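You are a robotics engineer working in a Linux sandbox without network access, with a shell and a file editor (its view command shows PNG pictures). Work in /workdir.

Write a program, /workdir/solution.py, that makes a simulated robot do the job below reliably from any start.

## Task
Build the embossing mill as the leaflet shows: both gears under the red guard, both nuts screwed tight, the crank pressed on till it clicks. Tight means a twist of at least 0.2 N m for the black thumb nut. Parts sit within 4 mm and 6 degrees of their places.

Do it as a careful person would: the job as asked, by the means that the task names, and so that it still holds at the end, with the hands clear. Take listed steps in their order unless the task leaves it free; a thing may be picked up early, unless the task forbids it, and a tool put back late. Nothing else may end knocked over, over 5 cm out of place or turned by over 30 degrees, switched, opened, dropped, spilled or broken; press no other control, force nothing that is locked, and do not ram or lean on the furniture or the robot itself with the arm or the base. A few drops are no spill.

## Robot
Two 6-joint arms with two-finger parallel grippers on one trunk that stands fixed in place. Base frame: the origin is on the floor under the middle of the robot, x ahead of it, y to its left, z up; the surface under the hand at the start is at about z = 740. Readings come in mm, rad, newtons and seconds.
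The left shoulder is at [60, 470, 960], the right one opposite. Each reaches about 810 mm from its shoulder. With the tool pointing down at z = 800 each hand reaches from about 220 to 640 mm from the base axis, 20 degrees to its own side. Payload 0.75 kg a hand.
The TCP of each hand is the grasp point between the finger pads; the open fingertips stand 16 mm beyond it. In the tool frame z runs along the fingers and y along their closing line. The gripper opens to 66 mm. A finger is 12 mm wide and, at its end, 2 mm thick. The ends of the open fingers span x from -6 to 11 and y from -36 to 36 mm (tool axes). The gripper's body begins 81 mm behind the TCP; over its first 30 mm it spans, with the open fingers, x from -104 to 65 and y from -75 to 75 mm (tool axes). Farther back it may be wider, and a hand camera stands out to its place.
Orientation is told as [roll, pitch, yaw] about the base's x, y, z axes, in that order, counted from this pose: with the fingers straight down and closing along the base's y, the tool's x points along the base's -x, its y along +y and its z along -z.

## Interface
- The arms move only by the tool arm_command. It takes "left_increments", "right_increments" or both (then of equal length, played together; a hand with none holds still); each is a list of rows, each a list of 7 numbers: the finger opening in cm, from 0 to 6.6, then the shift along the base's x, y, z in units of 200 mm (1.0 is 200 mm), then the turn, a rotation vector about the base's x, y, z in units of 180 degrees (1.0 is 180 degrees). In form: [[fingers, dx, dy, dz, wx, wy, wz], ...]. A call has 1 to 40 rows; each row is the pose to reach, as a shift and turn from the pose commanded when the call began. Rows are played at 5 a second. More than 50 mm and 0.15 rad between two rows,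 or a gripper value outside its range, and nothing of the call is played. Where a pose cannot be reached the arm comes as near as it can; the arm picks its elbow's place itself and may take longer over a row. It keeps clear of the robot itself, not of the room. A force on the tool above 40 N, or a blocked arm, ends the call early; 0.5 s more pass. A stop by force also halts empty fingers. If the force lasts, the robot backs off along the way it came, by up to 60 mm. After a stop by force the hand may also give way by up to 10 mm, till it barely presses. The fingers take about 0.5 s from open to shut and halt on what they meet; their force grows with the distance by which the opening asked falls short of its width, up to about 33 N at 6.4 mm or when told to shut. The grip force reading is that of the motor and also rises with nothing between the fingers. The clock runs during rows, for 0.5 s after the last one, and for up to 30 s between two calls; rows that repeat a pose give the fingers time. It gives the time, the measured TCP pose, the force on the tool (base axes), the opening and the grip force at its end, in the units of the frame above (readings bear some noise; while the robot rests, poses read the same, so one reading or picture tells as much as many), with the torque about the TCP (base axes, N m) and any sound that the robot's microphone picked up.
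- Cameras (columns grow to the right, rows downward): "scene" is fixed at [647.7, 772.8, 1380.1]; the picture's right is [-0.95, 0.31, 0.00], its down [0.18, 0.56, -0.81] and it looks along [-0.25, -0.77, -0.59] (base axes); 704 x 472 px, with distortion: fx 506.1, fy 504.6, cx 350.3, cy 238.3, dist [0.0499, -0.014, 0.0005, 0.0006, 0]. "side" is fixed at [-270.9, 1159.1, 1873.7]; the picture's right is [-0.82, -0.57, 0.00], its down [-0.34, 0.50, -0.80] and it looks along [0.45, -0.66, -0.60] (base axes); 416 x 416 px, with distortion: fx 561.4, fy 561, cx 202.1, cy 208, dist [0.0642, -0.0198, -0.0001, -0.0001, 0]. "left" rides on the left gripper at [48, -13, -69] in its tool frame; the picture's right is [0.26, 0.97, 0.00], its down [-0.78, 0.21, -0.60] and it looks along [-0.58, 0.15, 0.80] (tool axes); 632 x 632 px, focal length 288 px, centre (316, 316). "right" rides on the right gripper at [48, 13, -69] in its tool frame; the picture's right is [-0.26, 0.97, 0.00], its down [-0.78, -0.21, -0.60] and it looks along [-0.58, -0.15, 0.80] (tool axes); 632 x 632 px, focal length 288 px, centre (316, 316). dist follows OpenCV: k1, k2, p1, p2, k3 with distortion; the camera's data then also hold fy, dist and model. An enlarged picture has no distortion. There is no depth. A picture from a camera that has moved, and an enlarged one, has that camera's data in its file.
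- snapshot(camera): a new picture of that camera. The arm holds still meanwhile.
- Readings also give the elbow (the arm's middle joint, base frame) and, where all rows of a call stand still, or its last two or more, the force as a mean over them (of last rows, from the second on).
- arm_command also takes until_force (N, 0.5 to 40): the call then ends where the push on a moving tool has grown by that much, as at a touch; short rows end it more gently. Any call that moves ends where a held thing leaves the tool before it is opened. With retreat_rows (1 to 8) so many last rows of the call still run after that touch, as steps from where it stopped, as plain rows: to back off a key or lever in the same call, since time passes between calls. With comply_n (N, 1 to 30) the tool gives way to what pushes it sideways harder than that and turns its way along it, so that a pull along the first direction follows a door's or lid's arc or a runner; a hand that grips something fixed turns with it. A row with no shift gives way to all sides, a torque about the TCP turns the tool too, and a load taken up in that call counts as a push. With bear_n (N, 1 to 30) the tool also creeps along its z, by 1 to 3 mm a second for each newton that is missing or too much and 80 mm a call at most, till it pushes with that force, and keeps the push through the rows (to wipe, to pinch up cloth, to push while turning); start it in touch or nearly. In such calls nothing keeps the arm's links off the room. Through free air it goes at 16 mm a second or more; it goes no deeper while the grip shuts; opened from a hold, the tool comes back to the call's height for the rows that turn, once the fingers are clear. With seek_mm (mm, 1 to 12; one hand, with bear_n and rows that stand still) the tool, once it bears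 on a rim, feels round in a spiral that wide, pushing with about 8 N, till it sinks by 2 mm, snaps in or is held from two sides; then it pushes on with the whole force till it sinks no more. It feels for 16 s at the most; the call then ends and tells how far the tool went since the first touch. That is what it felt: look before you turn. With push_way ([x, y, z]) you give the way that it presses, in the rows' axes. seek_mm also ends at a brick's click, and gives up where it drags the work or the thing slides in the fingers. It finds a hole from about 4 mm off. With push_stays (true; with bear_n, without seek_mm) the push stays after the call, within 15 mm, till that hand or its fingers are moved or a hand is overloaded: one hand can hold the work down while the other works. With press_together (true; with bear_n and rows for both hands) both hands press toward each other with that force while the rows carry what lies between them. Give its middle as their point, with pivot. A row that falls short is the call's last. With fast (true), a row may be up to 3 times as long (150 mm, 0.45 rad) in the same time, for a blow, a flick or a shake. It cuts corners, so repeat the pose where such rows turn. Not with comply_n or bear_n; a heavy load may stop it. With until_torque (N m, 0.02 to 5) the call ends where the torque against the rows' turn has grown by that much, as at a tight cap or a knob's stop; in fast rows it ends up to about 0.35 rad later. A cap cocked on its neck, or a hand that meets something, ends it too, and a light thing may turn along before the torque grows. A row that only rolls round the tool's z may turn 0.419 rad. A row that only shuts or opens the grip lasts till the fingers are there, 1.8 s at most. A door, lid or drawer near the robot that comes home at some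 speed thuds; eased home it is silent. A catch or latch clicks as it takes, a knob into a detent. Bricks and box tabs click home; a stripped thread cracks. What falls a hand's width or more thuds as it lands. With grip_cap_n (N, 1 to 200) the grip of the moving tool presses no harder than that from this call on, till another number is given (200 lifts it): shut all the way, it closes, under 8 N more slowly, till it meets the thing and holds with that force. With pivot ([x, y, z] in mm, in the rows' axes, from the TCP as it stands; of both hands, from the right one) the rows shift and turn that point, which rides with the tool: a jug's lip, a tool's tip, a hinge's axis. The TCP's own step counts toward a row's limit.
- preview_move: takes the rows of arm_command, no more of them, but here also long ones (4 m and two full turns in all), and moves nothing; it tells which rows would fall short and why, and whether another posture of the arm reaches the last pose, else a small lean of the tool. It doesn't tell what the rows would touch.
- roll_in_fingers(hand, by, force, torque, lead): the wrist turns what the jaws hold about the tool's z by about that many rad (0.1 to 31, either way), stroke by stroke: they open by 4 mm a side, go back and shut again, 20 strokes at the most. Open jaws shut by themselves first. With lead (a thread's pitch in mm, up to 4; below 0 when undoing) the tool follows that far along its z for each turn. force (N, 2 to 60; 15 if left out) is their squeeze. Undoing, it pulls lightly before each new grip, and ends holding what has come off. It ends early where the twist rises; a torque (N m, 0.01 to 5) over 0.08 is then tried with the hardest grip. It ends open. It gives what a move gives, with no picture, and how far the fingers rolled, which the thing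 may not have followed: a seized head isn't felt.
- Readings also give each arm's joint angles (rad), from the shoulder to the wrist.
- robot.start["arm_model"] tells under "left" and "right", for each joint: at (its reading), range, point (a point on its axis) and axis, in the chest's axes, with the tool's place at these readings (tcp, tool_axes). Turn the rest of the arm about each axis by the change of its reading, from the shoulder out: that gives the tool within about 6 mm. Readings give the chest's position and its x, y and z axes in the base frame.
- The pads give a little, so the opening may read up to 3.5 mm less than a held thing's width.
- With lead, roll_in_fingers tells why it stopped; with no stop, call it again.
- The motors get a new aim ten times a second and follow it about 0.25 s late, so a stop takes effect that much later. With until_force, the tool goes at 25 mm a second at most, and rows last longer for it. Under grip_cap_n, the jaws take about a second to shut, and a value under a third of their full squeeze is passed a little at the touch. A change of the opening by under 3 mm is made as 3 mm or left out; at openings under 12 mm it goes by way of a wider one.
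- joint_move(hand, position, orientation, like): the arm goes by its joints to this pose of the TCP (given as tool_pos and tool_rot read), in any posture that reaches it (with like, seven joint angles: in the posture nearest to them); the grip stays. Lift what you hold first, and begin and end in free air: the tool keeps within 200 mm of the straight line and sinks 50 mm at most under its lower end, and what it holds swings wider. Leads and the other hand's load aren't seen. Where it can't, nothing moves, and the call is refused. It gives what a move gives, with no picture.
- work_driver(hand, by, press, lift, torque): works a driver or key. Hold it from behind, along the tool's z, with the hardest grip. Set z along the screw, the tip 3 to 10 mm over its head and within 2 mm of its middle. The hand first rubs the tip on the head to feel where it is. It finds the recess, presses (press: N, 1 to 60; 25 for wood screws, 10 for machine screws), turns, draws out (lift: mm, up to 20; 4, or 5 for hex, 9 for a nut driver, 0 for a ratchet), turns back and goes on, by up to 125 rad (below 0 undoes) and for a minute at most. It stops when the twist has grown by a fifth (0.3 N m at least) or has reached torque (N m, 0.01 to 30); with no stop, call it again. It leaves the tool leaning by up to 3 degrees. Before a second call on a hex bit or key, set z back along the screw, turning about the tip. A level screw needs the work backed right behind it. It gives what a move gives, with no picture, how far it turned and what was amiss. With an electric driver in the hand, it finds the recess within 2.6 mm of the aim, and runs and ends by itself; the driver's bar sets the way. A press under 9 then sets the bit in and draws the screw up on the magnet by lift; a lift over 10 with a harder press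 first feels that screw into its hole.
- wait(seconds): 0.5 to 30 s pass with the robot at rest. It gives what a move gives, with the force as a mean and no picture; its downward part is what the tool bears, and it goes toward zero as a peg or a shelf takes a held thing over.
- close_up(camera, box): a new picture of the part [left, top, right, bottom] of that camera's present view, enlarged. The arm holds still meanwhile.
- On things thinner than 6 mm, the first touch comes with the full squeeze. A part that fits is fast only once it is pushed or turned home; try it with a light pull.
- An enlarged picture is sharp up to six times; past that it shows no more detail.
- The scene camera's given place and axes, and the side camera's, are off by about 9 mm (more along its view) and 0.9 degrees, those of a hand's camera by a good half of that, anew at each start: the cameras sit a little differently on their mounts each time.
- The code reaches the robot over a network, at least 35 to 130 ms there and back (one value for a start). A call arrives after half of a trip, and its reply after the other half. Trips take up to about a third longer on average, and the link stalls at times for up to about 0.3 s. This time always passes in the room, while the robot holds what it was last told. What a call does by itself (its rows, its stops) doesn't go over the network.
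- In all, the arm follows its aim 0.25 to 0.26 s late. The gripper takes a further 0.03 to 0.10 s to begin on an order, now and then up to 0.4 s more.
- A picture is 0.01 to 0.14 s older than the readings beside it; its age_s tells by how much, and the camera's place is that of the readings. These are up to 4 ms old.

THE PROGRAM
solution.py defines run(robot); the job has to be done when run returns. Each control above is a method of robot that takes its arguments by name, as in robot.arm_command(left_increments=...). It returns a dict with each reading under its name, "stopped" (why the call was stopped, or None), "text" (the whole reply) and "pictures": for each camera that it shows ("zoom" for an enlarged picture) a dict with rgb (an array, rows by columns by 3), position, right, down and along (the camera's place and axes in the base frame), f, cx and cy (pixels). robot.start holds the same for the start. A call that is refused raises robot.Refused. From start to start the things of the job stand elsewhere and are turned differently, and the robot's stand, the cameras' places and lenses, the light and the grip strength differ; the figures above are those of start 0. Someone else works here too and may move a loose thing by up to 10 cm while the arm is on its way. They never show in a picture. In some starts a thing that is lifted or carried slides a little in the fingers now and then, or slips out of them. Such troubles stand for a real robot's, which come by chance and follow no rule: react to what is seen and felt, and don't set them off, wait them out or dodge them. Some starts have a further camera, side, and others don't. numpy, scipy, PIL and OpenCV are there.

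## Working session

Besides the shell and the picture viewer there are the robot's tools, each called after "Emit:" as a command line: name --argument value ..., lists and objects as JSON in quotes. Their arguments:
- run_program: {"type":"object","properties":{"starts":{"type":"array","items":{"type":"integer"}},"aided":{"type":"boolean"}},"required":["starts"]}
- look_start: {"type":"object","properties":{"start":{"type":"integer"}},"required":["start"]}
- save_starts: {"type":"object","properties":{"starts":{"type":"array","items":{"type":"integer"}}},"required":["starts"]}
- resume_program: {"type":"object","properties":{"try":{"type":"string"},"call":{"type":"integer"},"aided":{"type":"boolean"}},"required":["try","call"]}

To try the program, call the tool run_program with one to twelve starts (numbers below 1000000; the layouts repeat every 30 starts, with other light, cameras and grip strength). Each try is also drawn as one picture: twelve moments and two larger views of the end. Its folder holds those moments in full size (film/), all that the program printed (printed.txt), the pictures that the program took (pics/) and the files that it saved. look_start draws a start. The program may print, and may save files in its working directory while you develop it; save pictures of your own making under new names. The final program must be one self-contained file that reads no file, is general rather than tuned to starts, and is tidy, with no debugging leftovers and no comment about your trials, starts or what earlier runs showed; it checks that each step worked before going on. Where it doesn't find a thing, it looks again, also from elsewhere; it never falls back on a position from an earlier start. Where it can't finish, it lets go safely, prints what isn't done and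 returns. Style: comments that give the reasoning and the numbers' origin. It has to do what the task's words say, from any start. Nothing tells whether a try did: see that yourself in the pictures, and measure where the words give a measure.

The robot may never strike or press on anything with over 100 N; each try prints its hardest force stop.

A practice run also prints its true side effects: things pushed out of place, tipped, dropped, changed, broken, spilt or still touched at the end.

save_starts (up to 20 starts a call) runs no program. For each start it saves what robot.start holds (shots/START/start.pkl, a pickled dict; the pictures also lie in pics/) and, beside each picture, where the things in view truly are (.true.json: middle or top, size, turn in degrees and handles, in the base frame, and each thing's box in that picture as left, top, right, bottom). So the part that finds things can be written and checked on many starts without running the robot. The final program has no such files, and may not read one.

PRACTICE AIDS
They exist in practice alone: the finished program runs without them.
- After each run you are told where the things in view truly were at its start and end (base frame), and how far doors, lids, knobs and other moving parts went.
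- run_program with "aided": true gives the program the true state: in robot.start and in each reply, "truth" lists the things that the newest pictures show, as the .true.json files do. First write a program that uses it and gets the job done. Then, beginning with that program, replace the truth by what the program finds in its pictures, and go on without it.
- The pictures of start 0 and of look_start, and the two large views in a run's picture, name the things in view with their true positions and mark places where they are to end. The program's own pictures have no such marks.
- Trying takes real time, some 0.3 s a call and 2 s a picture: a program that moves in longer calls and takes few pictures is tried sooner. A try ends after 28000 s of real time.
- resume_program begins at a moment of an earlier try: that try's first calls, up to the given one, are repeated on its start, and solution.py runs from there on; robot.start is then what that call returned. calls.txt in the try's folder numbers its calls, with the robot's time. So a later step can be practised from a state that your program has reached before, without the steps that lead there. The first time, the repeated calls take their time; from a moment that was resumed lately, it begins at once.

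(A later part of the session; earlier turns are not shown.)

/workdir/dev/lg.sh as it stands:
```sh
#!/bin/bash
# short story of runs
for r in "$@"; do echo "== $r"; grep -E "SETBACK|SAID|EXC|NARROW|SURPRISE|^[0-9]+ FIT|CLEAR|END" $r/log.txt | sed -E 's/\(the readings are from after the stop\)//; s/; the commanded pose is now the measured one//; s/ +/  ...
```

Emit:
run_program --starts '[222,233,230,229,213,223,224,234,235,215]'

```text
start 222: the program ran to its end; ended at 1462 s after 992 calls; force stops 1, the hardest at 40 N; side effects: none; picture: runs/038_start222/film.png
truly, at the start (base frame, mm): mill base middle [619.0, -111.0, 798.0], turned 1.0 degrees; bronze bearing middle [461.0, 86.0, 755.0], turned 93.0 degrees; bronze bearing middle [605.0, 160.0, 755.0], turned -161.0 degrees; black spacer bearing middle [359.0, 109.0, 755.0], turned -13.0 degrees; black spacer bearing middle [568.0, 293.0, 763.0], turned -25.0 degrees; white top bearing middle [487.0, 251.0, 757.0], turned -6.0 degrees; white top bearing middle [544.0, 347.0, 756.0], turned 153.0 degrees; plain steel roller middle [484.0, -304.0, 769.0], turned 175.0 degrees; engraved brass roller middle [550.0, -319.0, 769.0], turned 175.0 degrees; top plate middle [638.0, -307.0, 760.0], turned -95.0 degrees; feed table middle [647.0, 380.0, 755.0], turned 0.0 degrees; feed table middle [763.0, 282.0, 755.0], turned -81.0 degrees; gear guard middle [573.0, 235.0, 797.0], turned 0.0 degrees; black thumb nut middle [414.0, 79.0, 747.0], turned 123.0 degrees; black thumb nut middle [629.0, 257.0, 755.0], turned -107.0 degrees; crank middle [626.0, -437.0, 758.0], turned -5.0 degrees
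truly, at the end (base frame, mm): mill base middle [314.0, 18.0, 798.0], turned -85.0 degrees; bronze bearing middle [318.0, -36.0, 783.0], turned 94.0 degrees; bronze bearing middle [311.0, 52.0, 783.0], turned 95.0 degrees; black spacer bearing middle [311.0, 52.0, 805.0], turned 95.0 degrees; black spacer bearing middle [318.0, -36.0, 805.0], turned -85.0 degrees; white top bearing middle [318.0, -36.0, 830.0], turned 95.0 degrees; white top bearing middle [311.0, 52.0, 830.0], turned 95.0 degrees; plain steel roller middle [314.0, 14.0, 790.0], turned 4.0 degrees; engraved brass roller middle [315.0, 6.0, 821.0], turned 5.0 degrees; top plate middle [315.0, 9.0, 844.0], turned -85.0 degrees; feed table middle [365.0, 12.0, 775.0], turned -85.0 degrees; feed table middle [265.0, 4.0, 775.0], turned 94.0 degrees; gear guard middle [310.0, 74.0, 794.0], turned -85.0 degrees; black thumb nut middle [336.0, -34.0, 855.0], turned -153.0 degrees; black thumb nut middle [293.0, 50.0, 855.0], turned -16.0 degrees; crank middle [320.0, -79.0, 797.0], turned -176.0 degrees
The embossing mill is built.

start 233: the program ran to its end; ended at 1428 s after 930 calls; force stops 1, the hardest at 40 N; side effects: none; picture: runs/038_start233/film.png
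truly, at the start (base frame, mm): mill base middle [550.0, -10.0, 798.0], turned 170.0 degrees; bronze bearing middle [415.0, 141.0, 755.0], turned 66.0 degrees; bronze bearing middle [548.0, 213.0, 755.0], turned -91.0 degrees; black spacer bearing middle [354.0, 131.0, 755.0], turned -4.0 degrees; black spacer bearing middle [558.0, 163.0, 763.0], turned 159.0 degrees; white top bearing middle [482.0, 123.0, 754.0], turned 35.0 degrees; white top bearing middle [695.0, 370.0, 750.0], turned -31.0 degrees; plain steel roller middle [443.0, -281.0, 769.0], turned 175.0 degrees; engraved brass roller middle [508.0, -297.0, 769.0], turned 175.0 degrees; top plate middle [597.0, -286.0, 760.0], turned -95.0 degrees; feed table middle [603.0, 382.0, 778.0], turned 83.0 degrees; feed table middle [598.0, 283.0, 778.0], turned -105.0 degrees; gear guard middle [733.0, 330.0, 765.0], turned 79.0 degrees; black thumb nut middle [436.0, 405.0, 749.0], turned -167.0 degrees; black thumb nut middle [628.0, 196.0, 755.0], turned 88.0 degrees; crank middle [584.0, -416.0, 758.0], turned -5.0 degrees
truly, at the end (base frame, mm): mill base middle [320.0, 25.0, 798.0], turned -84.0 degrees; bronze bearing middle [327.0, -28.0, 783.0], turned -84.0 degrees; bronze bearing middle [317.0, 59.0, 783.0], turned 96.0 degrees; black spacer bearing middle [326.0, -28.0, 805.0], turned -84.0 degrees; black spacer bearing middle [317.0, 59.0, 805.0], turned 96.0 degrees; white top bearing middle [326.0, -28.0, 830.0], turned 96.0 degrees; white top bearing middle [317.0, 59.0, 830.0], turned -84.0 degrees; plain steel roller middle [321.0, 21.0, 790.0], turned -174.0 degrees; engraved brass roller middle [321.0, 13.0, 821.0], turned 6.0 degrees; top plate middle [321.0, 15.0, 844.0], turned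 -84.0 degrees; feed table middle [371.0, 21.0, 775.0], turned -84.0 degrees; feed table middle [272.0, 9.0, 775.0], turned -84.0 degrees; gear guard middle [314.0, 81.0, 794.0], turned -84.0 degrees; black thumb nut middle [344.0, -27.0, 855.0], turned -111.0 degrees; black thumb nut middle [299.0, 57.0, 855.0], turned -170.0 degrees; crank middle [329.0, -71.0, 797.0], turned -174.0 degrees
The embossing mill is built.

start 230: the program ran to its end; ended at 3163 s after 1986 calls; force stops 1, the hardest at 40 N; side effects: none; picture: runs/038_start230/film.png
truly, at the start (base frame, mm): mill base middle [452.0, -113.0, 798.0], turned -107.0 degrees; bronze bearing middle [400.0, 97.0, 755.0], turned 127.0 degrees; bronze bearing middle [601.0, 27.0, 753.0], turned 169.0 degrees; black spacer bearing middle [433.0, 288.0, 763.0], turned -179.0 degrees; black spacer bearing middle [561.0, 68.0, 763.0], turned 96.0 degrees; white top bearing middle [462.0, 224.0, 757.0], turned -172.0 degrees; white top bearing middle [503.0, 147.0, 757.0], turned -110.0 degrees; plain steel roller middle [436.0, -353.0, 769.0], turned -179.0 degrees; engraved brass roller middle [503.0, -361.0, 769.0], turned -179.0 degrees; top plate middle [590.0, -340.0, 760.0], turned -89.0 degrees; feed table middle [574.0, 290.0, 778.0], turned 57.0 degrees; feed table middle [591.0, 187.0, 778.0], turned -29.0 degrees; gear guard middle [401.0, 53.0, 757.0], turned -142.0 degrees; black thumb nut middle [316.0, 81.0, 747.0], turned 140.0 degrees; black thumb nut middle [504.0, 296.0, 755.0], turned 80.0 degrees; crank middle [592.0, -471.0, 758.0], turned 1.0 degrees
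truly, at the end (base frame, mm): mill base middle [305.0, 14.0, 798.0], turned -85.0 degrees; bronze bearing middle [310.0, -40.0, 783.0], turned 95.0 degrees; bronze bearing middle [601.0, 27.0, 753.0], turned 169.0 degrees; black spacer bearing middle [433.0, 288.0, 763.0], turned -179.0 degrees; black spacer bearing middle [340.0, 325.0, 755.0], turned -113.0 degrees; white top bearing middle [462.0, 224.0, 757.0], turned -172.0 degrees; white top bearing middle [503.0, 147.0, 757.0], turned -110.0 degrees; plain steel roller middle [436.0, -353.0, 769.0], turned -179.0 degrees; engraved brass roller middle [503.0, -361.0, 769.0], turned -179.0 degrees; top plate middle [590.0, -340.0, 760.0], turned -89.0 degrees; feed table middle [574.0, 290.0, 778.0], turned 57.0 degrees; feed table middle [591.0, 187.0, 778.0], turned -29.0 degrees; gear guard middle [287.0, 247.0, 749.0], turned -45.0 degrees; black thumb nut middle [318.0, 407.0, 747.0], turned -174.0 degrees; black thumb nut middle [504.0, 296.0, 755.0], turned 80.0 degrees; crank middle [592.0, -471.0, 758.0], turned 1.0 degrees
Stopped, because no grip reaches the part. Not done: bronze, steel, spacer, spacer, brass, white, white, plate, nut, nut, guard, table, table, crank.

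start 229: the program ran to its end; ended at 2007 s after 1342 calls; force stops 16, the hardest at 40 N; side effects: none; picture: runs/038_start229/film.png
truly, at the start (base frame, mm): mill base middle [470.0, -129.0, 798.0], turned -20.0 degrees; bronze bearing middle [404.0, 72.0, 753.0], turned 90.0 degrees; bronze bearing middle [566.0, 126.0, 755.0], turned 35.0 degrees; black spacer bearing middle [316.0, 63.0, 755.0], turned -4.0 degrees; black spacer bearing middle [563.0, 26.0, 760.0], turned 3.0 degrees; white top bearing middle [462.0, 115.0, 757.0], turned 40.0 degrees; white top bearing middle [507.0, 20.0, 750.0], turned -74.0 degrees; plain steel roller middle [427.0, -379.0, 769.0], turned 175.0 degrees; engraved brass roller middle [493.0, -394.0, 769.0], turned 175.0 degrees; top plate middle [581.0, -383.0, 760.0], turned -95.0 degrees; feed table middle [641.0, 84.0, 778.0], turned 56.0 degrees; feed table middle [714.0, 176.0, 760.0], turned -168.0 degrees; gear guard middle [549.0, 183.0, 797.0], turned -123.0 degrees; black thumb nut middle [373.0, 131.0, 747.0], turned 67.0 degrees; black thumb nut middle [678.0, 248.0, 751.0], turned -170.0 degrees; crank middle [568.0, -514.0, 758.0], turned -5.0 degrees
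truly, at the end (base frame, mm): mill base middle [309.0, 0.0, 798.0], turned -84.0 degrees; bronze bearing middle [315.0, -53.0, 783.0], turned -84.0 degrees; bronze bearing middle [306.0, 34.0, 783.0], turned 96.0 degrees; black spacer bearing middle [315.0, -53.0, 805.0], turned -84.0 degrees; black spacer bearing middle [306.0, 34.0, 805.0], turned 96.0 degrees; white top bearing middle [315.0, -53.0, 830.0], turned 96.0 degrees; white top bearing middle [306.0, 34.0, 830.0], turned -84.0 degrees; plain steel roller middle [310.0, -5.0, 790.0], turned -174.0 degrees; engraved brass roller middle [311.0, -12.0, 821.0], turned -174.0 degrees; top plate middle [311.0, -9.0, 844.0], turned -84.0 degrees; feed table middle [360.0, -4.0, 775.0], turned 96.0 degrees; feed table middle [261.0, -15.0, 775.0], turned -84.0 degrees; gear guard middle [304.0, 57.0, 794.0], turned -84.0 degrees; black thumb nut middle [333.0, -51.0, 855.0], turned -133.0 degrees; black thumb nut middle [288.0, 32.0, 855.0], turned -4.0 degrees; crank middle [319.0, -96.0, 797.0], turned -175.0 degrees
The embossing mill is built.

start 213: the program ran to its end; ended at 1477 s after 929 calls; force stops 0; side effects: none; picture: runs/038_start213/film.png
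truly, at the start (base frame, mm): mill base middle [451.0, 14.0, 798.0], turned 40.0 degrees; bronze bearing middle [391.0, 155.0, 747.0], turned -15.0 degrees; bronze bearing middle [589.0, 246.0, 755.0], turned -50.0 degrees; black spacer bearing middle [252.0, 144.0, 755.0], turned 31.0 degrees; black spacer bearing middle [547.0, 238.0, 763.0], turned 3.0 degrees; white top bearing middle [485.0, 271.0, 757.0], turned 8.0 degrees; white top bearing middle [548.0, 315.0, 757.0], turned 59.0 degrees; plain steel roller middle [432.0, -261.0, 769.0], turned 173.0 degrees; engraved brass roller middle [497.0, -279.0, 769.0], turned 173.0 degrees; top plate middle [587.0, -271.0, 760.0], turned -97.0 degrees; feed table middle [642.0, 360.0, 778.0], turned -87.0 degrees; feed table middle [679.0, 273.0, 778.0], turned -110.0 degrees; gear guard middle [665.0, 80.0, 749.0], turned -143.0 degrees; black thumb nut middle [302.0, 167.0, 747.0], turned 120.0 degrees; black thumb nut middle [537.0, 398.0, 755.0], turned -44.0 degrees; crank middle [569.0, -401.0, 758.0], turned -7.0 degrees
truly, at the end (base frame, mm): mill base middle [301.0, 0.0, 798.0], turned -88.0 degrees; bronze bearing middle [303.0, -54.0, 783.0], turned -88.0 degrees; bronze bearing middle [300.0, 34.0, 783.0], turned -88.0 degrees; black spacer bearing middle [300.0, 34.0, 805.0], turned 92.0 degrees; black spacer bearing middle [303.0, -54.0, 805.0], turned 92.0 degrees; white top bearing middle [300.0, 34.0, 830.0], turned 92.0 degrees; white top bearing middle [303.0, -54.0, 830.0], turned 92.0 degrees; plain steel roller middle [301.0, -4.0, 790.0], turned -178.0 degrees; engraved brass roller middle [301.0, -12.0, 821.0], turned -178.0 degrees; top plate middle [302.0, -10.0, 844.0], turned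 -88.0 degrees; feed table middle [351.0, -8.0, 775.0], turned 92.0 degrees; feed table middle [251.0, -12.0, 775.0], turned 92.0 degrees; gear guard middle [299.0, 57.0, 794.0], turned -88.0 degrees; black thumb nut middle [321.0, -53.0, 855.0], turned -27.0 degrees; black thumb nut middle [282.0, 33.0, 855.0], turned -69.0 degrees; crank middle [305.0, -97.0, 797.0], turned 2.0 degrees
The embossing mill is built.

start 223: the program ran to its end; ended at 3054 s after 2279 calls; force stops 0; side effects: none; picture: runs/038_start223/film.png
truly, at the start (base frame, mm): mill base middle [541.0, -10.0, 798.0], turned -118.0 degrees; bronze bearing middle [458.0, 290.0, 755.0], turned -59.0 degrees; bronze bearing middle [553.0, 380.0, 755.0], turned 15.0 degrees; black spacer bearing middle [374.0, 143.0, 755.0], turned 74.0 degrees; black spacer bearing middle [562.0, 198.0, 763.0], turned -174.0 degrees; white top bearing middle [404.0, 212.0, 754.0], turned 85.0 degrees; white top bearing middle [518.0, 216.0, 757.0], turned -113.0 degrees; plain steel roller middle [430.0, -258.0, 769.0], turned -175.0 degrees; engraved brass roller middle [497.0, -261.0, 769.0], turned -175.0 degrees; top plate middle [582.0, -235.0, 760.0], turned -85.0 degrees; feed table middle [525.0, 294.0, 778.0], turned 1.0 degrees; feed table middle [661.0, 276.0, 778.0], turned -88.0 degrees; gear guard middle [627.0, 122.0, 754.0], turned 68.0 degrees; black thumb nut middle [465.0, 338.0, 755.0], turned -142.0 degrees; black thumb nut middle [598.0, 350.0, 755.0], turned -43.0 degrees; crank middle [593.0, -365.0, 758.0], turned 5.0 degrees
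truly, at the end (base frame, mm): mill base middle [315.0, 41.0, 798.0], turned -87.0 degrees; bronze bearing middle [314.0, 75.0, 783.0], turned -87.0 degrees; bronze bearing middle [318.0, -12.0, 783.0], turned -87.0 degrees; black spacer bearing middle [318.0, -13.0, 805.0], turned -87.0 degrees; black spacer bearing middle [314.0, 76.0, 805.0], turned 93.0 degrees; white top bearing middle [314.0, 76.0, 830.0], turned 93.0 degrees; white top bearing middle [318.0, -13.0, 830.0], turned -87.0 degrees; plain steel roller middle [315.0, 38.0, 790.0], turned 2.0 degrees; top plate middle [316.0, 32.0, 844.0], turned -87.0 degrees; feed table middle [266.0, 29.0, 775.0], turned -87.0 degrees; feed table middle [366.0, 34.0, 775.0], turned -88.0 degrees; gear guard middle [313.0, 98.0, 794.0], turned -87.0 degrees; black thumb nut middle [335.0, -12.0, 855.0], turned -81.0 degrees; black thumb nut middle [296.0, 75.0, 855.0], turned -81.0 degrees; crank middle [320.0, -55.0, 797.0], turned 3.0 degrees; mill roller board middle [527.0, -290.0, 756.0], turned -85.0 degrees
The embossing mill is built.

start 224: the program ran to its end; ended at 1321 s after 851 calls; force stops 0; side effects: none; picture: runs/038_start224/film.png
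truly, at the start (base frame, mm): mill base middle [576.0, -35.0, 798.0], turned 90.0 degrees; bronze bearing middle [310.0, 191.0, 747.0], turned -9.0 degrees; bronze bearing middle [549.0, 148.0, 755.0], turned -95.0 degrees; black spacer bearing middle [473.0, 200.0, 763.0], turned -17.0 degrees; black spacer bearing middle [561.0, 282.0, 763.0], turned -99.0 degrees; white top bearing middle [487.0, 352.0, 757.0], turned -77.0 degrees; white top bearing middle [568.0, 367.0, 757.0], turned 147.0 degrees; plain steel roller middle [464.0, -234.0, 769.0], turned 174.0 degrees; engraved brass roller middle [529.0, -250.0, 769.0], turned 174.0 degrees; top plate middle [618.0, -240.0, 760.0], turned -96.0 degrees; feed table middle [632.0, 350.0, 778.0], turned -90.0 degrees; feed table middle [667.0, 261.0, 778.0], turned -9.0 degrees; gear guard middle [605.0, 81.0, 759.0], turned 90.0 degrees; black thumb nut middle [365.0, 190.0, 747.0], turned -17.0 degrees; black thumb nut middle [505.0, 301.0, 755.0], turned 163.0 degrees; crank middle [603.0, -371.0, 758.0], turned -6.0 degrees
truly, at the end (base frame, mm): mill base middle [313.0, 10.0, 798.0], turned -85.0 degrees; bronze bearing middle [311.0, 44.0, 783.0], turned 95.0 degrees; bronze bearing middle [318.0, -43.0, 783.0], turned -85.0 degrees; black spacer bearing middle [311.0, 45.0, 805.0], turned 95.0 degrees; black spacer bearing middle [318.0, -43.0, 805.0], turned -86.0 degrees; white top bearing middle [318.0, -44.0, 830.0], turned -86.0 degrees; white top bearing middle [311.0, 45.0, 830.0], turned -85.0 degrees; plain steel roller middle [314.0, 6.0, 790.0], turned 4.0 degrees; engraved brass roller middle [314.0, -2.0, 821.0], turned 5.0 degrees; top plate middle [315.0, 1.0, 844.0], turned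 -85.0 degrees; feed table middle [364.0, 4.0, 775.0], turned 95.0 degrees; feed table middle [264.0, -4.0, 775.0], turned 95.0 degrees; gear guard middle [309.0, 67.0, 794.0], turned -85.0 degrees; black thumb nut middle [335.0, -42.0, 855.0], turned 44.0 degrees; black thumb nut middle [293.0, 43.0, 855.0], turned 167.0 degrees; crank middle [321.0, -86.0, 797.0], turned 85.0 degrees
The embossing mill is built.

start 234: the program ran to its end; ended at 1235 s after 810 calls; force stops 0; side effects: none; picture: runs/038_start234/film.png
truly, at the start (base frame, mm): mill base middle [489.0, -21.0, 798.0], turned -164.0 degrees; bronze bearing middle [293.0, 221.0, 747.0], turned -120.0 degrees; bronze bearing middle [556.0, 170.0, 755.0], turned -53.0 degrees; black spacer bearing middle [443.0, 171.0, 763.0], turned 82.0 degrees; black spacer bearing middle [500.0, 275.0, 763.0], turned 165.0 degrees; white top bearing middle [443.0, 374.0, 757.0], turned 53.0 degrees; white top bearing middle [602.0, 168.0, 757.0], turned 16.0 degrees; plain steel roller middle [450.0, -279.0, 769.0], turned -176.0 degrees; engraved brass roller middle [517.0, -283.0, 769.0], turned -176.0 degrees; top plate middle [603.0, -257.0, 760.0], turned -86.0 degrees; feed table middle [632.0, 350.0, 778.0], turned -90.0 degrees; feed table middle [632.0, 255.0, 778.0], turned -90.0 degrees; gear guard middle [565.0, 327.0, 797.0], turned 31.0 degrees; black thumb nut middle [368.0, 183.0, 747.0], turned 159.0 degrees; black thumb nut middle [678.0, 160.0, 751.0], turned 160.0 degrees; crank middle [612.0, -388.0, 758.0], turned 4.0 degrees
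truly, at the end (base frame, mm): mill base middle [325.0, 46.0, 798.0], turned -85.0 degrees; bronze bearing middle [330.0, -8.0, 783.0], turned -85.0 degrees; bronze bearing middle [322.0, 80.0, 783.0], turned 95.0 degrees; black spacer bearing middle [330.0, -8.0, 805.0], turned 95.0 degrees; black spacer bearing middle [322.0, 80.0, 805.0], turned -85.0 degrees; white top bearing middle [330.0, -8.0, 830.0], turned 95.0 degrees; white top bearing middle [322.0, 80.0, 830.0], turned -85.0 degrees; plain steel roller middle [326.0, 42.0, 790.0], turned 5.0 degrees; engraved brass roller middle [326.0, 34.0, 821.0], turned -175.0 degrees; top plate middle [326.0, 36.0, 844.0], turned -85.0 degrees; feed table middle [376.0, 40.0, 775.0], turned 95.0 degrees; feed table middle [276.0, 31.0, 775.0], turned -85.0 degrees; gear guard middle [320.0, 102.0, 794.0], turned -85.0 degrees; black thumb nut middle [348.0, -6.0, 855.0], turned -104.0 degrees; black thumb nut middle [304.0, 78.0, 855.0], turned 109.0 degrees; crank middle [333.0, -51.0, 797.0], turned -176.0 degrees
The embossing mill is built.

start 235: the program ran to its end; ended at 1272 s after 844 calls; force stops 0; side effects: none; picture: runs/038_start235/film.png
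truly, at the start (base frame, mm): mill base middle [465.0, -42.0, 798.0], turned -59.0 degrees; bronze bearing middle [424.0, 104.0, 755.0], turned -102.0 degrees; bronze bearing middle [495.0, 169.0, 755.0], turned -175.0 degrees; black spacer bearing middle [298.0, 118.0, 755.0], turned 22.0 degrees; black spacer bearing middle [613.0, 80.0, 760.0], turned 152.0 degrees; white top bearing middle [445.0, 245.0, 757.0], turned -90.0 degrees; white top bearing middle [510.0, 245.0, 757.0], turned -90.0 degrees; plain steel roller middle [457.0, -273.0, 769.0], turned 159.0 degrees; engraved brass roller middle [517.0, -305.0, 769.0], turned 159.0 degrees; top plate middle [605.0, -318.0, 760.0], turned -111.0 degrees; feed table middle [713.0, 284.0, 760.0], turned -28.0 degrees; feed table middle [564.0, 238.0, 778.0], turned 100.0 degrees; gear guard middle [563.0, 156.0, 797.0], turned 40.0 degrees; black thumb nut middle [470.0, 293.0, 755.0], turned -174.0 degrees; black thumb nut middle [514.0, 355.0, 749.0], turned 85.0 degrees; crank middle [558.0, -440.0, 758.0], turned -21.0 degrees
truly, at the end (base frame, mm): mill base middle [300.0, 22.0, 798.0], turned -88.0 degrees; bronze bearing middle [302.0, -32.0, 783.0], turned -88.0 degrees; bronze bearing middle [299.0, 56.0, 783.0], turned 92.0 degrees; black spacer bearing middle [301.0, -32.0, 805.0], turned 91.0 degrees; black spacer bearing middle [299.0, 56.0, 805.0], turned -88.0 degrees; white top bearing middle [302.0, -32.0, 830.0], turned -88.0 degrees; white top bearing middle [299.0, 56.0, 830.0], turned 92.0 degrees; plain steel roller middle [300.0, 18.0, 790.0], turned 1.0 degrees; engraved brass roller middle [300.0, 10.0, 821.0], turned -178.0 degrees; top plate middle [301.0, 12.0, 844.0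], turned -88.0 degrees; feed table middle [250.0, 11.0, 775.0], turned 92.0 degrees; feed table middle [350.0, 13.0, 775.0], turned -88.0 degrees; gear guard middle [298.0, 78.0, 794.0], turned -88.0 degrees; black thumb nut middle [320.0, -32.0, 855.0], turned -83.0 degrees; black thumb nut middle [281.0, 55.0, 855.0], turned -33.0 degrees; crank middle [301.0, -75.0, 797.0], turned -179.0 degrees
The embossing mill is built.

start 215: the program ran to its end; ended at 1388 s after 871 calls; force stops 0; side effects: none; picture: runs/038_start215/film.png
truly, at the start (base frame, mm): mill base middle [535.0, -108.0, 798.0], turned 134.0 degrees; bronze bearing middle [303.0, 69.0, 747.0], turned -56.0 degrees; bronze bearing middle [581.0, 157.0, 755.0], turned -62.0 degrees; black spacer bearing middle [455.0, 179.0, 763.0], turned 97.0 degrees; black spacer bearing middle [582.0, 90.0, 763.0], turned -161.0 degrees; white top bearing middle [289.0, 142.0, 749.0], turned -127.0 degrees; white top bearing middle [575.0, 327.0, 754.0], turned 10.0 degrees; plain steel roller middle [427.0, -382.0, 769.0], turned -179.0 degrees; engraved brass roller middle [494.0, -390.0, 769.0], turned -179.0 degrees; top plate middle [581.0, -368.0, 760.0], turned -89.0 degrees; feed table middle [507.0, 117.0, 778.0], turned -45.0 degrees; feed table middle [644.0, 174.0, 778.0], turned -91.0 degrees; gear guard middle [643.0, 106.0, 797.0], turned 126.0 degrees; black thumb nut middle [372.0, 106.0, 747.0], turned 50.0 degrees; black thumb nut middle [522.0, 221.0, 755.0], turned -112.0 degrees; crank middle [583.0, -499.0, 758.0], turned 1.0 degrees
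truly, at the end (base frame, mm): mill base middle [304.0, 26.0, 798.0], turned -89.0 degrees; bronze bearing middle [306.0, -29.0, 783.0], turned 91.0 degrees; bronze bearing middle [304.0, 60.0, 783.0], turned 91.0 degrees; black spacer bearing middle [306.0, -28.0, 805.0], turned 91.0 degrees; black spacer bearing middle [304.0, 60.0, 805.0], turned 91.0 degrees; white top bearing middle [306.0, -28.0, 830.0], turned -89.0 degrees; white top bearing middle [304.0, 60.0, 830.0], turned 91.0 degrees; plain steel roller middle [305.0, 21.0, 790.0], turned 1.0 degrees; engraved brass roller middle [305.0, 14.0, 821.0], turned 1.0 degrees; top plate middle [305.0, 16.0, 844.0], turned -89.0 degrees; feed table middle [355.0, 17.0, 775.0], turned -88.0 degrees; feed table middle [255.0, 15.0, 775.0], turned 91.0 degrees; gear guard middle [303.0, 82.0, 794.0], turned -88.0 degrees; black thumb nut middle [286.0, 59.0, 855.0], turned 57.0 degrees; black thumb nut middle [324.0, -28.0, 855.0], turned -83.0 degrees; crank middle [305.0, -71.0, 797.0], turned -179.0 degrees
The embossing mill is built.
```

```bash
cd /workdir && dev/lg.sh runs/038_start223 runs/038_start229 | cut -c1-170 | head -150
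```

```text
== runs/038_start223
6 SURPRISE 202.35 0.72 
91 CLEAR spacer 2.0 left [300.0 320.0 755.5] 
189 NARROW 1.21 [14.912830352783203, 20.0] 
198  (left hand): the held thing left the tool 
198 SETBACK it slipped out of the fingers @fill>bring>pick>see_held
235  the left tool went since the first touch: [-0.8, 1.4, -52.4] 
325 NARROW 1.35 [20.0, 8.5] 
404 NARROW 0.94 [20.0, 8.925426483154297] 
529 SETBACK it is not where it was @fill>bring>pick>check_place
   x2
841 SETBACK the part was not found @fill
847 SETBACK it is not where it was @fill>bring>pick>check_place
   x3
1219 SETBACK the part was not found @fill
   x5
1569 SETBACK it is not where it was @fill>bring>pick>check_place
   x2
1860 SETBACK the part was not found @fill
1866 SETBACK it is not where it was @fill>bring>pick>check_place
1883 NARROW 0.48 [20.0, 20.0] 
1892 SETBACK it is not where it was @fill>bring>pick>check_place
2171 NARROW 1.1 [20.0, 20.0] 
2256  heard: snap 
2279 END 3054.1 cpu 963 
surveyed:91@156 dragged:189@324 bronze:243@397 bronze:266@424 steel:292@456 spacer:315@488 spacer:340@520 brass:369@555 white:396@587 white:419@612 plate:443@642 nut:527@
== runs/038_start229
158 CLEAR spacer 2.0 left [300.0 250.0 755.5] 
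174 CLEAR nut 2.0 left [390.0 410.0 747.0] 
189 CLEAR bronze 2.58 left [350.0 200.0 746.9] 
252  (right hand): the force on the tool passed its limit at 40 N 
519  (right hand): the held thing left the tool 
519 SETBACK it slipped out of the fingers @fill>bring>pick>see_held
641  (right hand): the force on the tool passed its limit at 40 N 
649 SETBACK the nut is not on its stud @fill>bring>fit>screw>screw>regrip
738 SETBACK there is no room for the fingers @fill>bring>pick
747 SETBACK the fingers did not close on it @fill>bring>pick>close_on
752 SETBACK there is no room for the fingers @fill>bring>pick
913 NARROW 0.03 [20.0, 20.0] 
945 SETBACK it is not where it was @fill>bring>shove>find_again
994 NARROW 0.34 [20.0, 20.0] 
1048  the right tool went since the first touch: [-4.0, 8.9, -1.0] | (right hand): it sank and bears again, or is held from two sides 
1050 FIT it does not show in the fingers 
1051 SETBACK it does not show in the fingers @fill>bring>fit>insert>enter>measure
1054 SETBACK out of reach @take_stock>free_hand>set_aside>put_down>follow
1086  the right tool went since the first touch: [1.8, 7.2, -0.2] | (right hand): it sank and bears again, or is held from two sides 
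1089  (right hand): the force on the tool passed its limit at 40 N 
1091 SURPRISE 93.51 0.66 
1092  (right hand): the force on the tool passed its limit at 40 N 
1094  the right tool went since the first touch: [-1.7, 1.2, 1.1] | (right hand): the force on the tool passed its limit at 40 N 
1098  (right hand): the force on the tool passed its limit at 40 N 
1099 FIT it sticks on its way in 
1100 SETBACK it sticks on its way in @fill>bring>fit>insert>lower
1144  the right tool went since the first touch: [-1.6, 6.7, 3.0] | (right hand): it sank and bears again, or is held from two sides 
1153  (right hand): the force on the tool passed its limit at 40 N 
   x2
1173  the right tool went since the first touch: [0.0, 0.0, 0.2] | (right hand): the force on the tool passed its limit at 40 N 
1192  (right hand): the force on the tool passed its limit at 40 N 
   x7
1214 FIT it does not go in 
1215 SETBACK it does not go in @fill>bring>fit>insert>enter
1252  the right tool went since the first touch: [-0.2, 1.8, 2.7] 
1254 FIT it does not show in the fingers 
1255 SETBACK it does not show in the fingers @fill>bring>fit>insert>enter>measure
1265 SETBACK there is no room for the fingers @fill>bring>pick
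   x2
1301 SURPRISE 140.4 0.69 
1322  heard: snap 
1342 END 2007.4 cpu 312 
surveyed:158@237 dragged:295@468 bronze:318@501 bronze:357@557 steel:383@589 spacer:408@625 spacer:450@691 brass:479@727 white:510@765 white:565@843 plate:592@876 nut:734
```

```bash
cd /workdir && grep -E "PLAN|SETBACK|CHECKPOINT|SAID|FIT |SHOVE" runs/038_start230/log.txt | cut -c1-170 | head -60
```

```text
111 CHECKPOINT surveyed 199.2 cpu 142 MB 248 
210     SAID arm_command stopped in row 11 (right hand): the force on the tool passed its limit at 40 N (the readings are from after the stop); the commanded pose is now 
243 CHECKPOINT dragged 413.6 cpu 158 MB 248 
243 PLAN bronze 0.67 left True [339.7 328.9 746.6] [44.0  0.0 42.4] 
264 CHECKPOINT bronze 445.9 cpu 160 MB 248 
264 PLAN spacer 3.11 left False [565.4  72.8 759.6] [340.0 330.0 755.5] 
341 SETBACK no grip reaches the part  @fill>bring>choose_step
411 SETBACK no grip reaches the part  @fill>bring>choose_step
485 SETBACK no grip reaches the part  @fill>bring>choose_step
558 SETBACK no grip reaches the part  @fill>bring>choose_step
626 SETBACK no grip reaches the part  @fill>bring>choose_step
703 SETBACK no grip reaches the part  @fill>bring>choose_step
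787 SETBACK no grip reaches the part  @fill>bring>choose_step
857 SETBACK no grip reaches the part  @fill>bring>choose_step
924 SETBACK no grip reaches the part  @fill>bring>choose_step
994 SETBACK no grip reaches the part  @fill>bring>choose_step
1061 SETBACK no grip reaches the part  @fill>bring>choose_step
1124 SETBACK no grip reaches the part  @fill>bring>choose_step
1195 SETBACK no grip reaches the part  @fill>bring>choose_step
1274 SETBACK no grip reaches the part  @fill>bring>choose_step
1336 SETBACK no grip reaches the part  @fill>bring>choose_step
1404 SETBACK no grip reaches the part  @fill>bring>choose_step
1469 SETBACK no grip reaches the part  @fill>bring>choose_step
1541 SETBACK no grip reaches the part  @fill>bring>choose_step
1624 SETBACK no grip reaches the part  @fill>bring>choose_step
1700 SETBACK no grip reaches the part  @fill>bring>choose_step
1773 SETBACK no grip reaches the part  @fill>bring>choose_step
1835 SETBACK no grip reaches the part  @fill>bring>choose_step
1913 SETBACK no grip reaches the part  @fill>bring>choose_step
1984 SETBACK no grip reaches the part  @fill>bring>choose_step
```

```bash
cd /workdir && awk '$1>=520 && $1<=860' runs/038_start223/log.txt | grep -v SURVEY | cut -c1-200 | head -70; grep -A18 -m1 FOUND runs/038_start223/log.txt | grep guard
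```

```text
522   TWISTS 0.54 [19.0 26.0 27.0 29.0 29.0 34.0 31.0 39.0 39.0 45.0] 
526 base 0.76 247 #206
527 see nut 0.54 173 [-0.3  0.2  1.1] [ 1.1 -0.1 -0.3] [337.4 -15.2 855.4] #207
527 SITS [-0.2 -0.3  1.1] 1.07 
527 CHECKPOINT nut 785.0 cpu 149 MB 241 
527 PLAN nut 0.14 left True [603.3 346.4 758.0] [-44.0 -18.0 114.3] 
528 travel [ 0.7 -1.4 -0.2] [-1.1 -1.9  3.1 -3.2  2.0  0.0]  
529 see nut 0.14 174 [ 2.7 -4.8  1.2] [-0.6  1.0 -0.6] [605.9 341.5 759.1] #208
529 SETBACK it is not where it was  @fill>bring>pick>check_place
532 travel [ 1.1  0.7 -2.6] [ 1.6 -8.1  5.5 -0.3 -1.4 -1.1]  
539 travel [-1.2 -0.4 -1.6] [-2.6 -1.1 -3.8  2.3 -0.2 -1.1]  
545 travel [ 0.3  1.4 -0.7] [ 2.0 -2.4  1.0  2.0 -2.7  3.8]  
549 travel [ 0.0  0.3 -0.4] [-0.6  0.6 -2.0  2.4  1.7 -4.3]  
551 travel [ 0.6 -1.5 -0.5] [-1.3 -1.0 -1.9 -1.7  8.3  1.6]  
555 travel [-2.4  0.6  2.8] [-0.1 11.5 -7.0  0.1  0.4 -0.6]  
561 travel [-1.5 -1.1 -1.5] [-4.9 -1.7 -3.5 -1.7 -0.8 -3.2]  
566 travel [ 0.4 -1.0 -1.4] [ 0.3 -1.0 -2.4  4.9 -0.7 -1.5]  
569 travel [ 0.5  1.1 -1.1] [-1.3 -3.1  0.3 -0.1  3.1 -5.0]  
574 travel [ 0.8  0.0 -0.8] [ 1.2 -2.4  0.9 -1.9  1.6  1.1]  
582 travel [-0.1  0.4 -3.4] [-2.2 -9.6 -1.6  1.2 -4.5 -1.0]  
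589 travel [ 1.9 -0.3  2.5] [ 0.5  1.2  3.7 -0.7  4.8 -0.2]  
596 travel [1.4 2.3 0.3] [ 4.2 -1.1  2.6  0.5  1.2  0.7]  
603 travel [-0.3 -0.7 -0.7] [-0.7 -1.8  0.5 -2.0 -1.5  2.5]  
611 travel [-0.1  1.2 -2.5] [ 0.7 -6.0  1.9  2.2 -4.8 -3.4]  
618 travel [-1.1 -0.6  0.7] [ 2.0  4.7 -4.3 -6.1 -0.4 11.2]  
623 travel [-3.3  0.4 -3.0] [-2.1 -4.3 -5.3  4.9 -1.5  0.5]  
630 travel [-0.7 -0.4 -1.6] [-0.5 -2.0 -3.2  1.7  1.6 -4.0]  
637 travel [-0.1  0.0 -0.6] [ 0.8 -4.0  3.7  1.2 -6.3 -1.3]  
643 FOUND 
643 PLAN table 2.72 left False [668.4 270.0 774.4] [300.0 320.0 740.0] 
646 travel [ 0.0 -0.4  4.1] [-0.6  6.4  1.4 -0.8 -3.6  4.1]  
647 see table 0.81 104 [-2.9 -3.1 -0.8] [-1.9 -0.0 -0.4] [665.2 267.1 743.6] #209
648 see nut 0.11 140 [1.8 7.6 3.9] [-0.1 -0.4 -0.6] [663.3 307.4 766.9] #210
650 see table 0.8 104 [0.2 0.1 1.1] [ 0.0 -0.3  0.1] [665.4 267.1 744.7] #211
651 settle [ 0.7  0.4 -0.1] [-0.1  0.1 -0.0] [ 1.7 -2.6  5.2 -3.6 -3.1  3.9]  
652 gap 57.2 58.0 
654 held 0.75 10 [-0.7 -0.4 -0.9] [0.6 0.7 0.2] 57.2 #212
655 travel [-1.2  1.1 -0.5] [ 1.8  1.5 -5.4 -1.1  1.6  0.0]  
656 held 0.82 0 [-0.3 -0.2 -0.3] [ 0.2 -0.7  0.0] 57.2 #213
661 see table 0.9 106 [ 0.4  1.1 -2.4] [0.6 0.5 0.0] [301.4 320.0 736.1] #214
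661 PLAN nut 8.48 left False [661.5 299.8 763.1] [460.0 450.0 752.7] 
662 travel [0.9 1.0 0.8] [ 1.9  2.2 -2.2 -0.3  5.1 -0.5]  
663 see nut 0.33 144 [-0.5 -0.3 -0.2] [-0.6 -6.0  0.5] [661.1 299.5 762.8] #215
663 SETBACK it is not where it was  @fill>bring>pick>check_place
666 travel [ 0.2 -1.5 -0.7] [-2.4 -2.5  1.3 -0.8  1.9  0.0]  
672 travel [ 0.4 -0.6  1.6] [-1.5  0.9  2.7  2.5 -1.8  0.6]  
678 travel [-0.3  1.7  1.1] [ 2.2  6.0 -6.2  1.9  4.6 -0.2]  
684 travel [ 0.0 -0.4 -1.1] [ 1.0 -4.1  2.0 -3.9 -2.6  5.3]  
686 travel [ 0.9 -0.6  1.2] [-0.0 -3.4  8.1 -0.1 -3.5  0.1]  
690 travel [-1.2  0.6  0.3] [-0.7  5.0 -6.1  3.2  1.2 -1.0]  
696 travel [-0.9 -1.5 -1.7] [-5.2 -3.8 -2.1 -1.6 -0.1 -5.5]  
700 travel [-0.7 -0.1  2.9] [-1.9  8.7 -3.1  1.9  5.3 -4.8]  
703 travel [1.8 0.8 1.6] [ 1.1 -4.6 10.3 -2.0 -1.4 -0.6]  
708 travel [ 0.4 -0.6  0.7] [1.0 1.4 0.2 1.0 2.4 2.9]  
714 travel [-2.2 -0.5 -1.1] [-0.9  4.8 -8.6 -2.7  0.1 -1.7]  
721 travel [-0.2  0.7  0.1] [ 0.6  3.2 -5.3  0.3  5.3  1.4]  
727 travel [0.5 0.7 1.5] [ 0.6  1.7  1.6  2.4 -1.5 -3.1]  
734 travel [0.3 0.8 0.7] [-0.7  1.4  0.1 -2.5  2.4  5.9]  
742 travel [-2.3  0.4 -1.7] [ -0.3  -3.1  -1.7   8.0  -3.9 -13.0]  
747 travel [0.3 0.5 2.3] [-0.5  5.0  1.2 -0.3 -1.0 -0.5]  
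751 travel [1.0 0.3 1.8] [ 0.6  2.3  2.3 -2.2 -0.1  4.2]  
759 travel [1.5 0.9 0.2] [ 1.5 -2.1  3.4 -4.3  4.8  7.5]  
762 travel [-0.7 -2.0 -2.7] [-0.1 -5.7 -1.2 -2.7 -5.5  1.8]  
763 FOUND 
764 travel [ 0.4  0.8 -0.4] [-0.3 -3.1  2.0 -0.1  1.0 -0.1]  
767 travel [-0.4  0.3  2.7] [-0.9  6.0 -1.9 -0.1  5.1 -0.5]  
772 travel [ 0.4  0.1 -0.3] [-0.0 -1.4  1.1 -0.0  0.4 -2.1]  
778 travel [ 0.1  1.0 -3.1] [-3.7 -6.7 -3.9  1.2  1.8 -3.5]  
785 travel [1.1 0.2 2.0] [ 1.7  3.0  1.8  2.1  1.6 -0.0]  
787 travel [-0.6 -0.6  0.6] [-1.0  1.7 -0.8 -1.9  1.4 -4.1]  
      guard [631.3 116.7 750.9] up [-9.9  1.6 -0.0] [93.4 89.4] 
```

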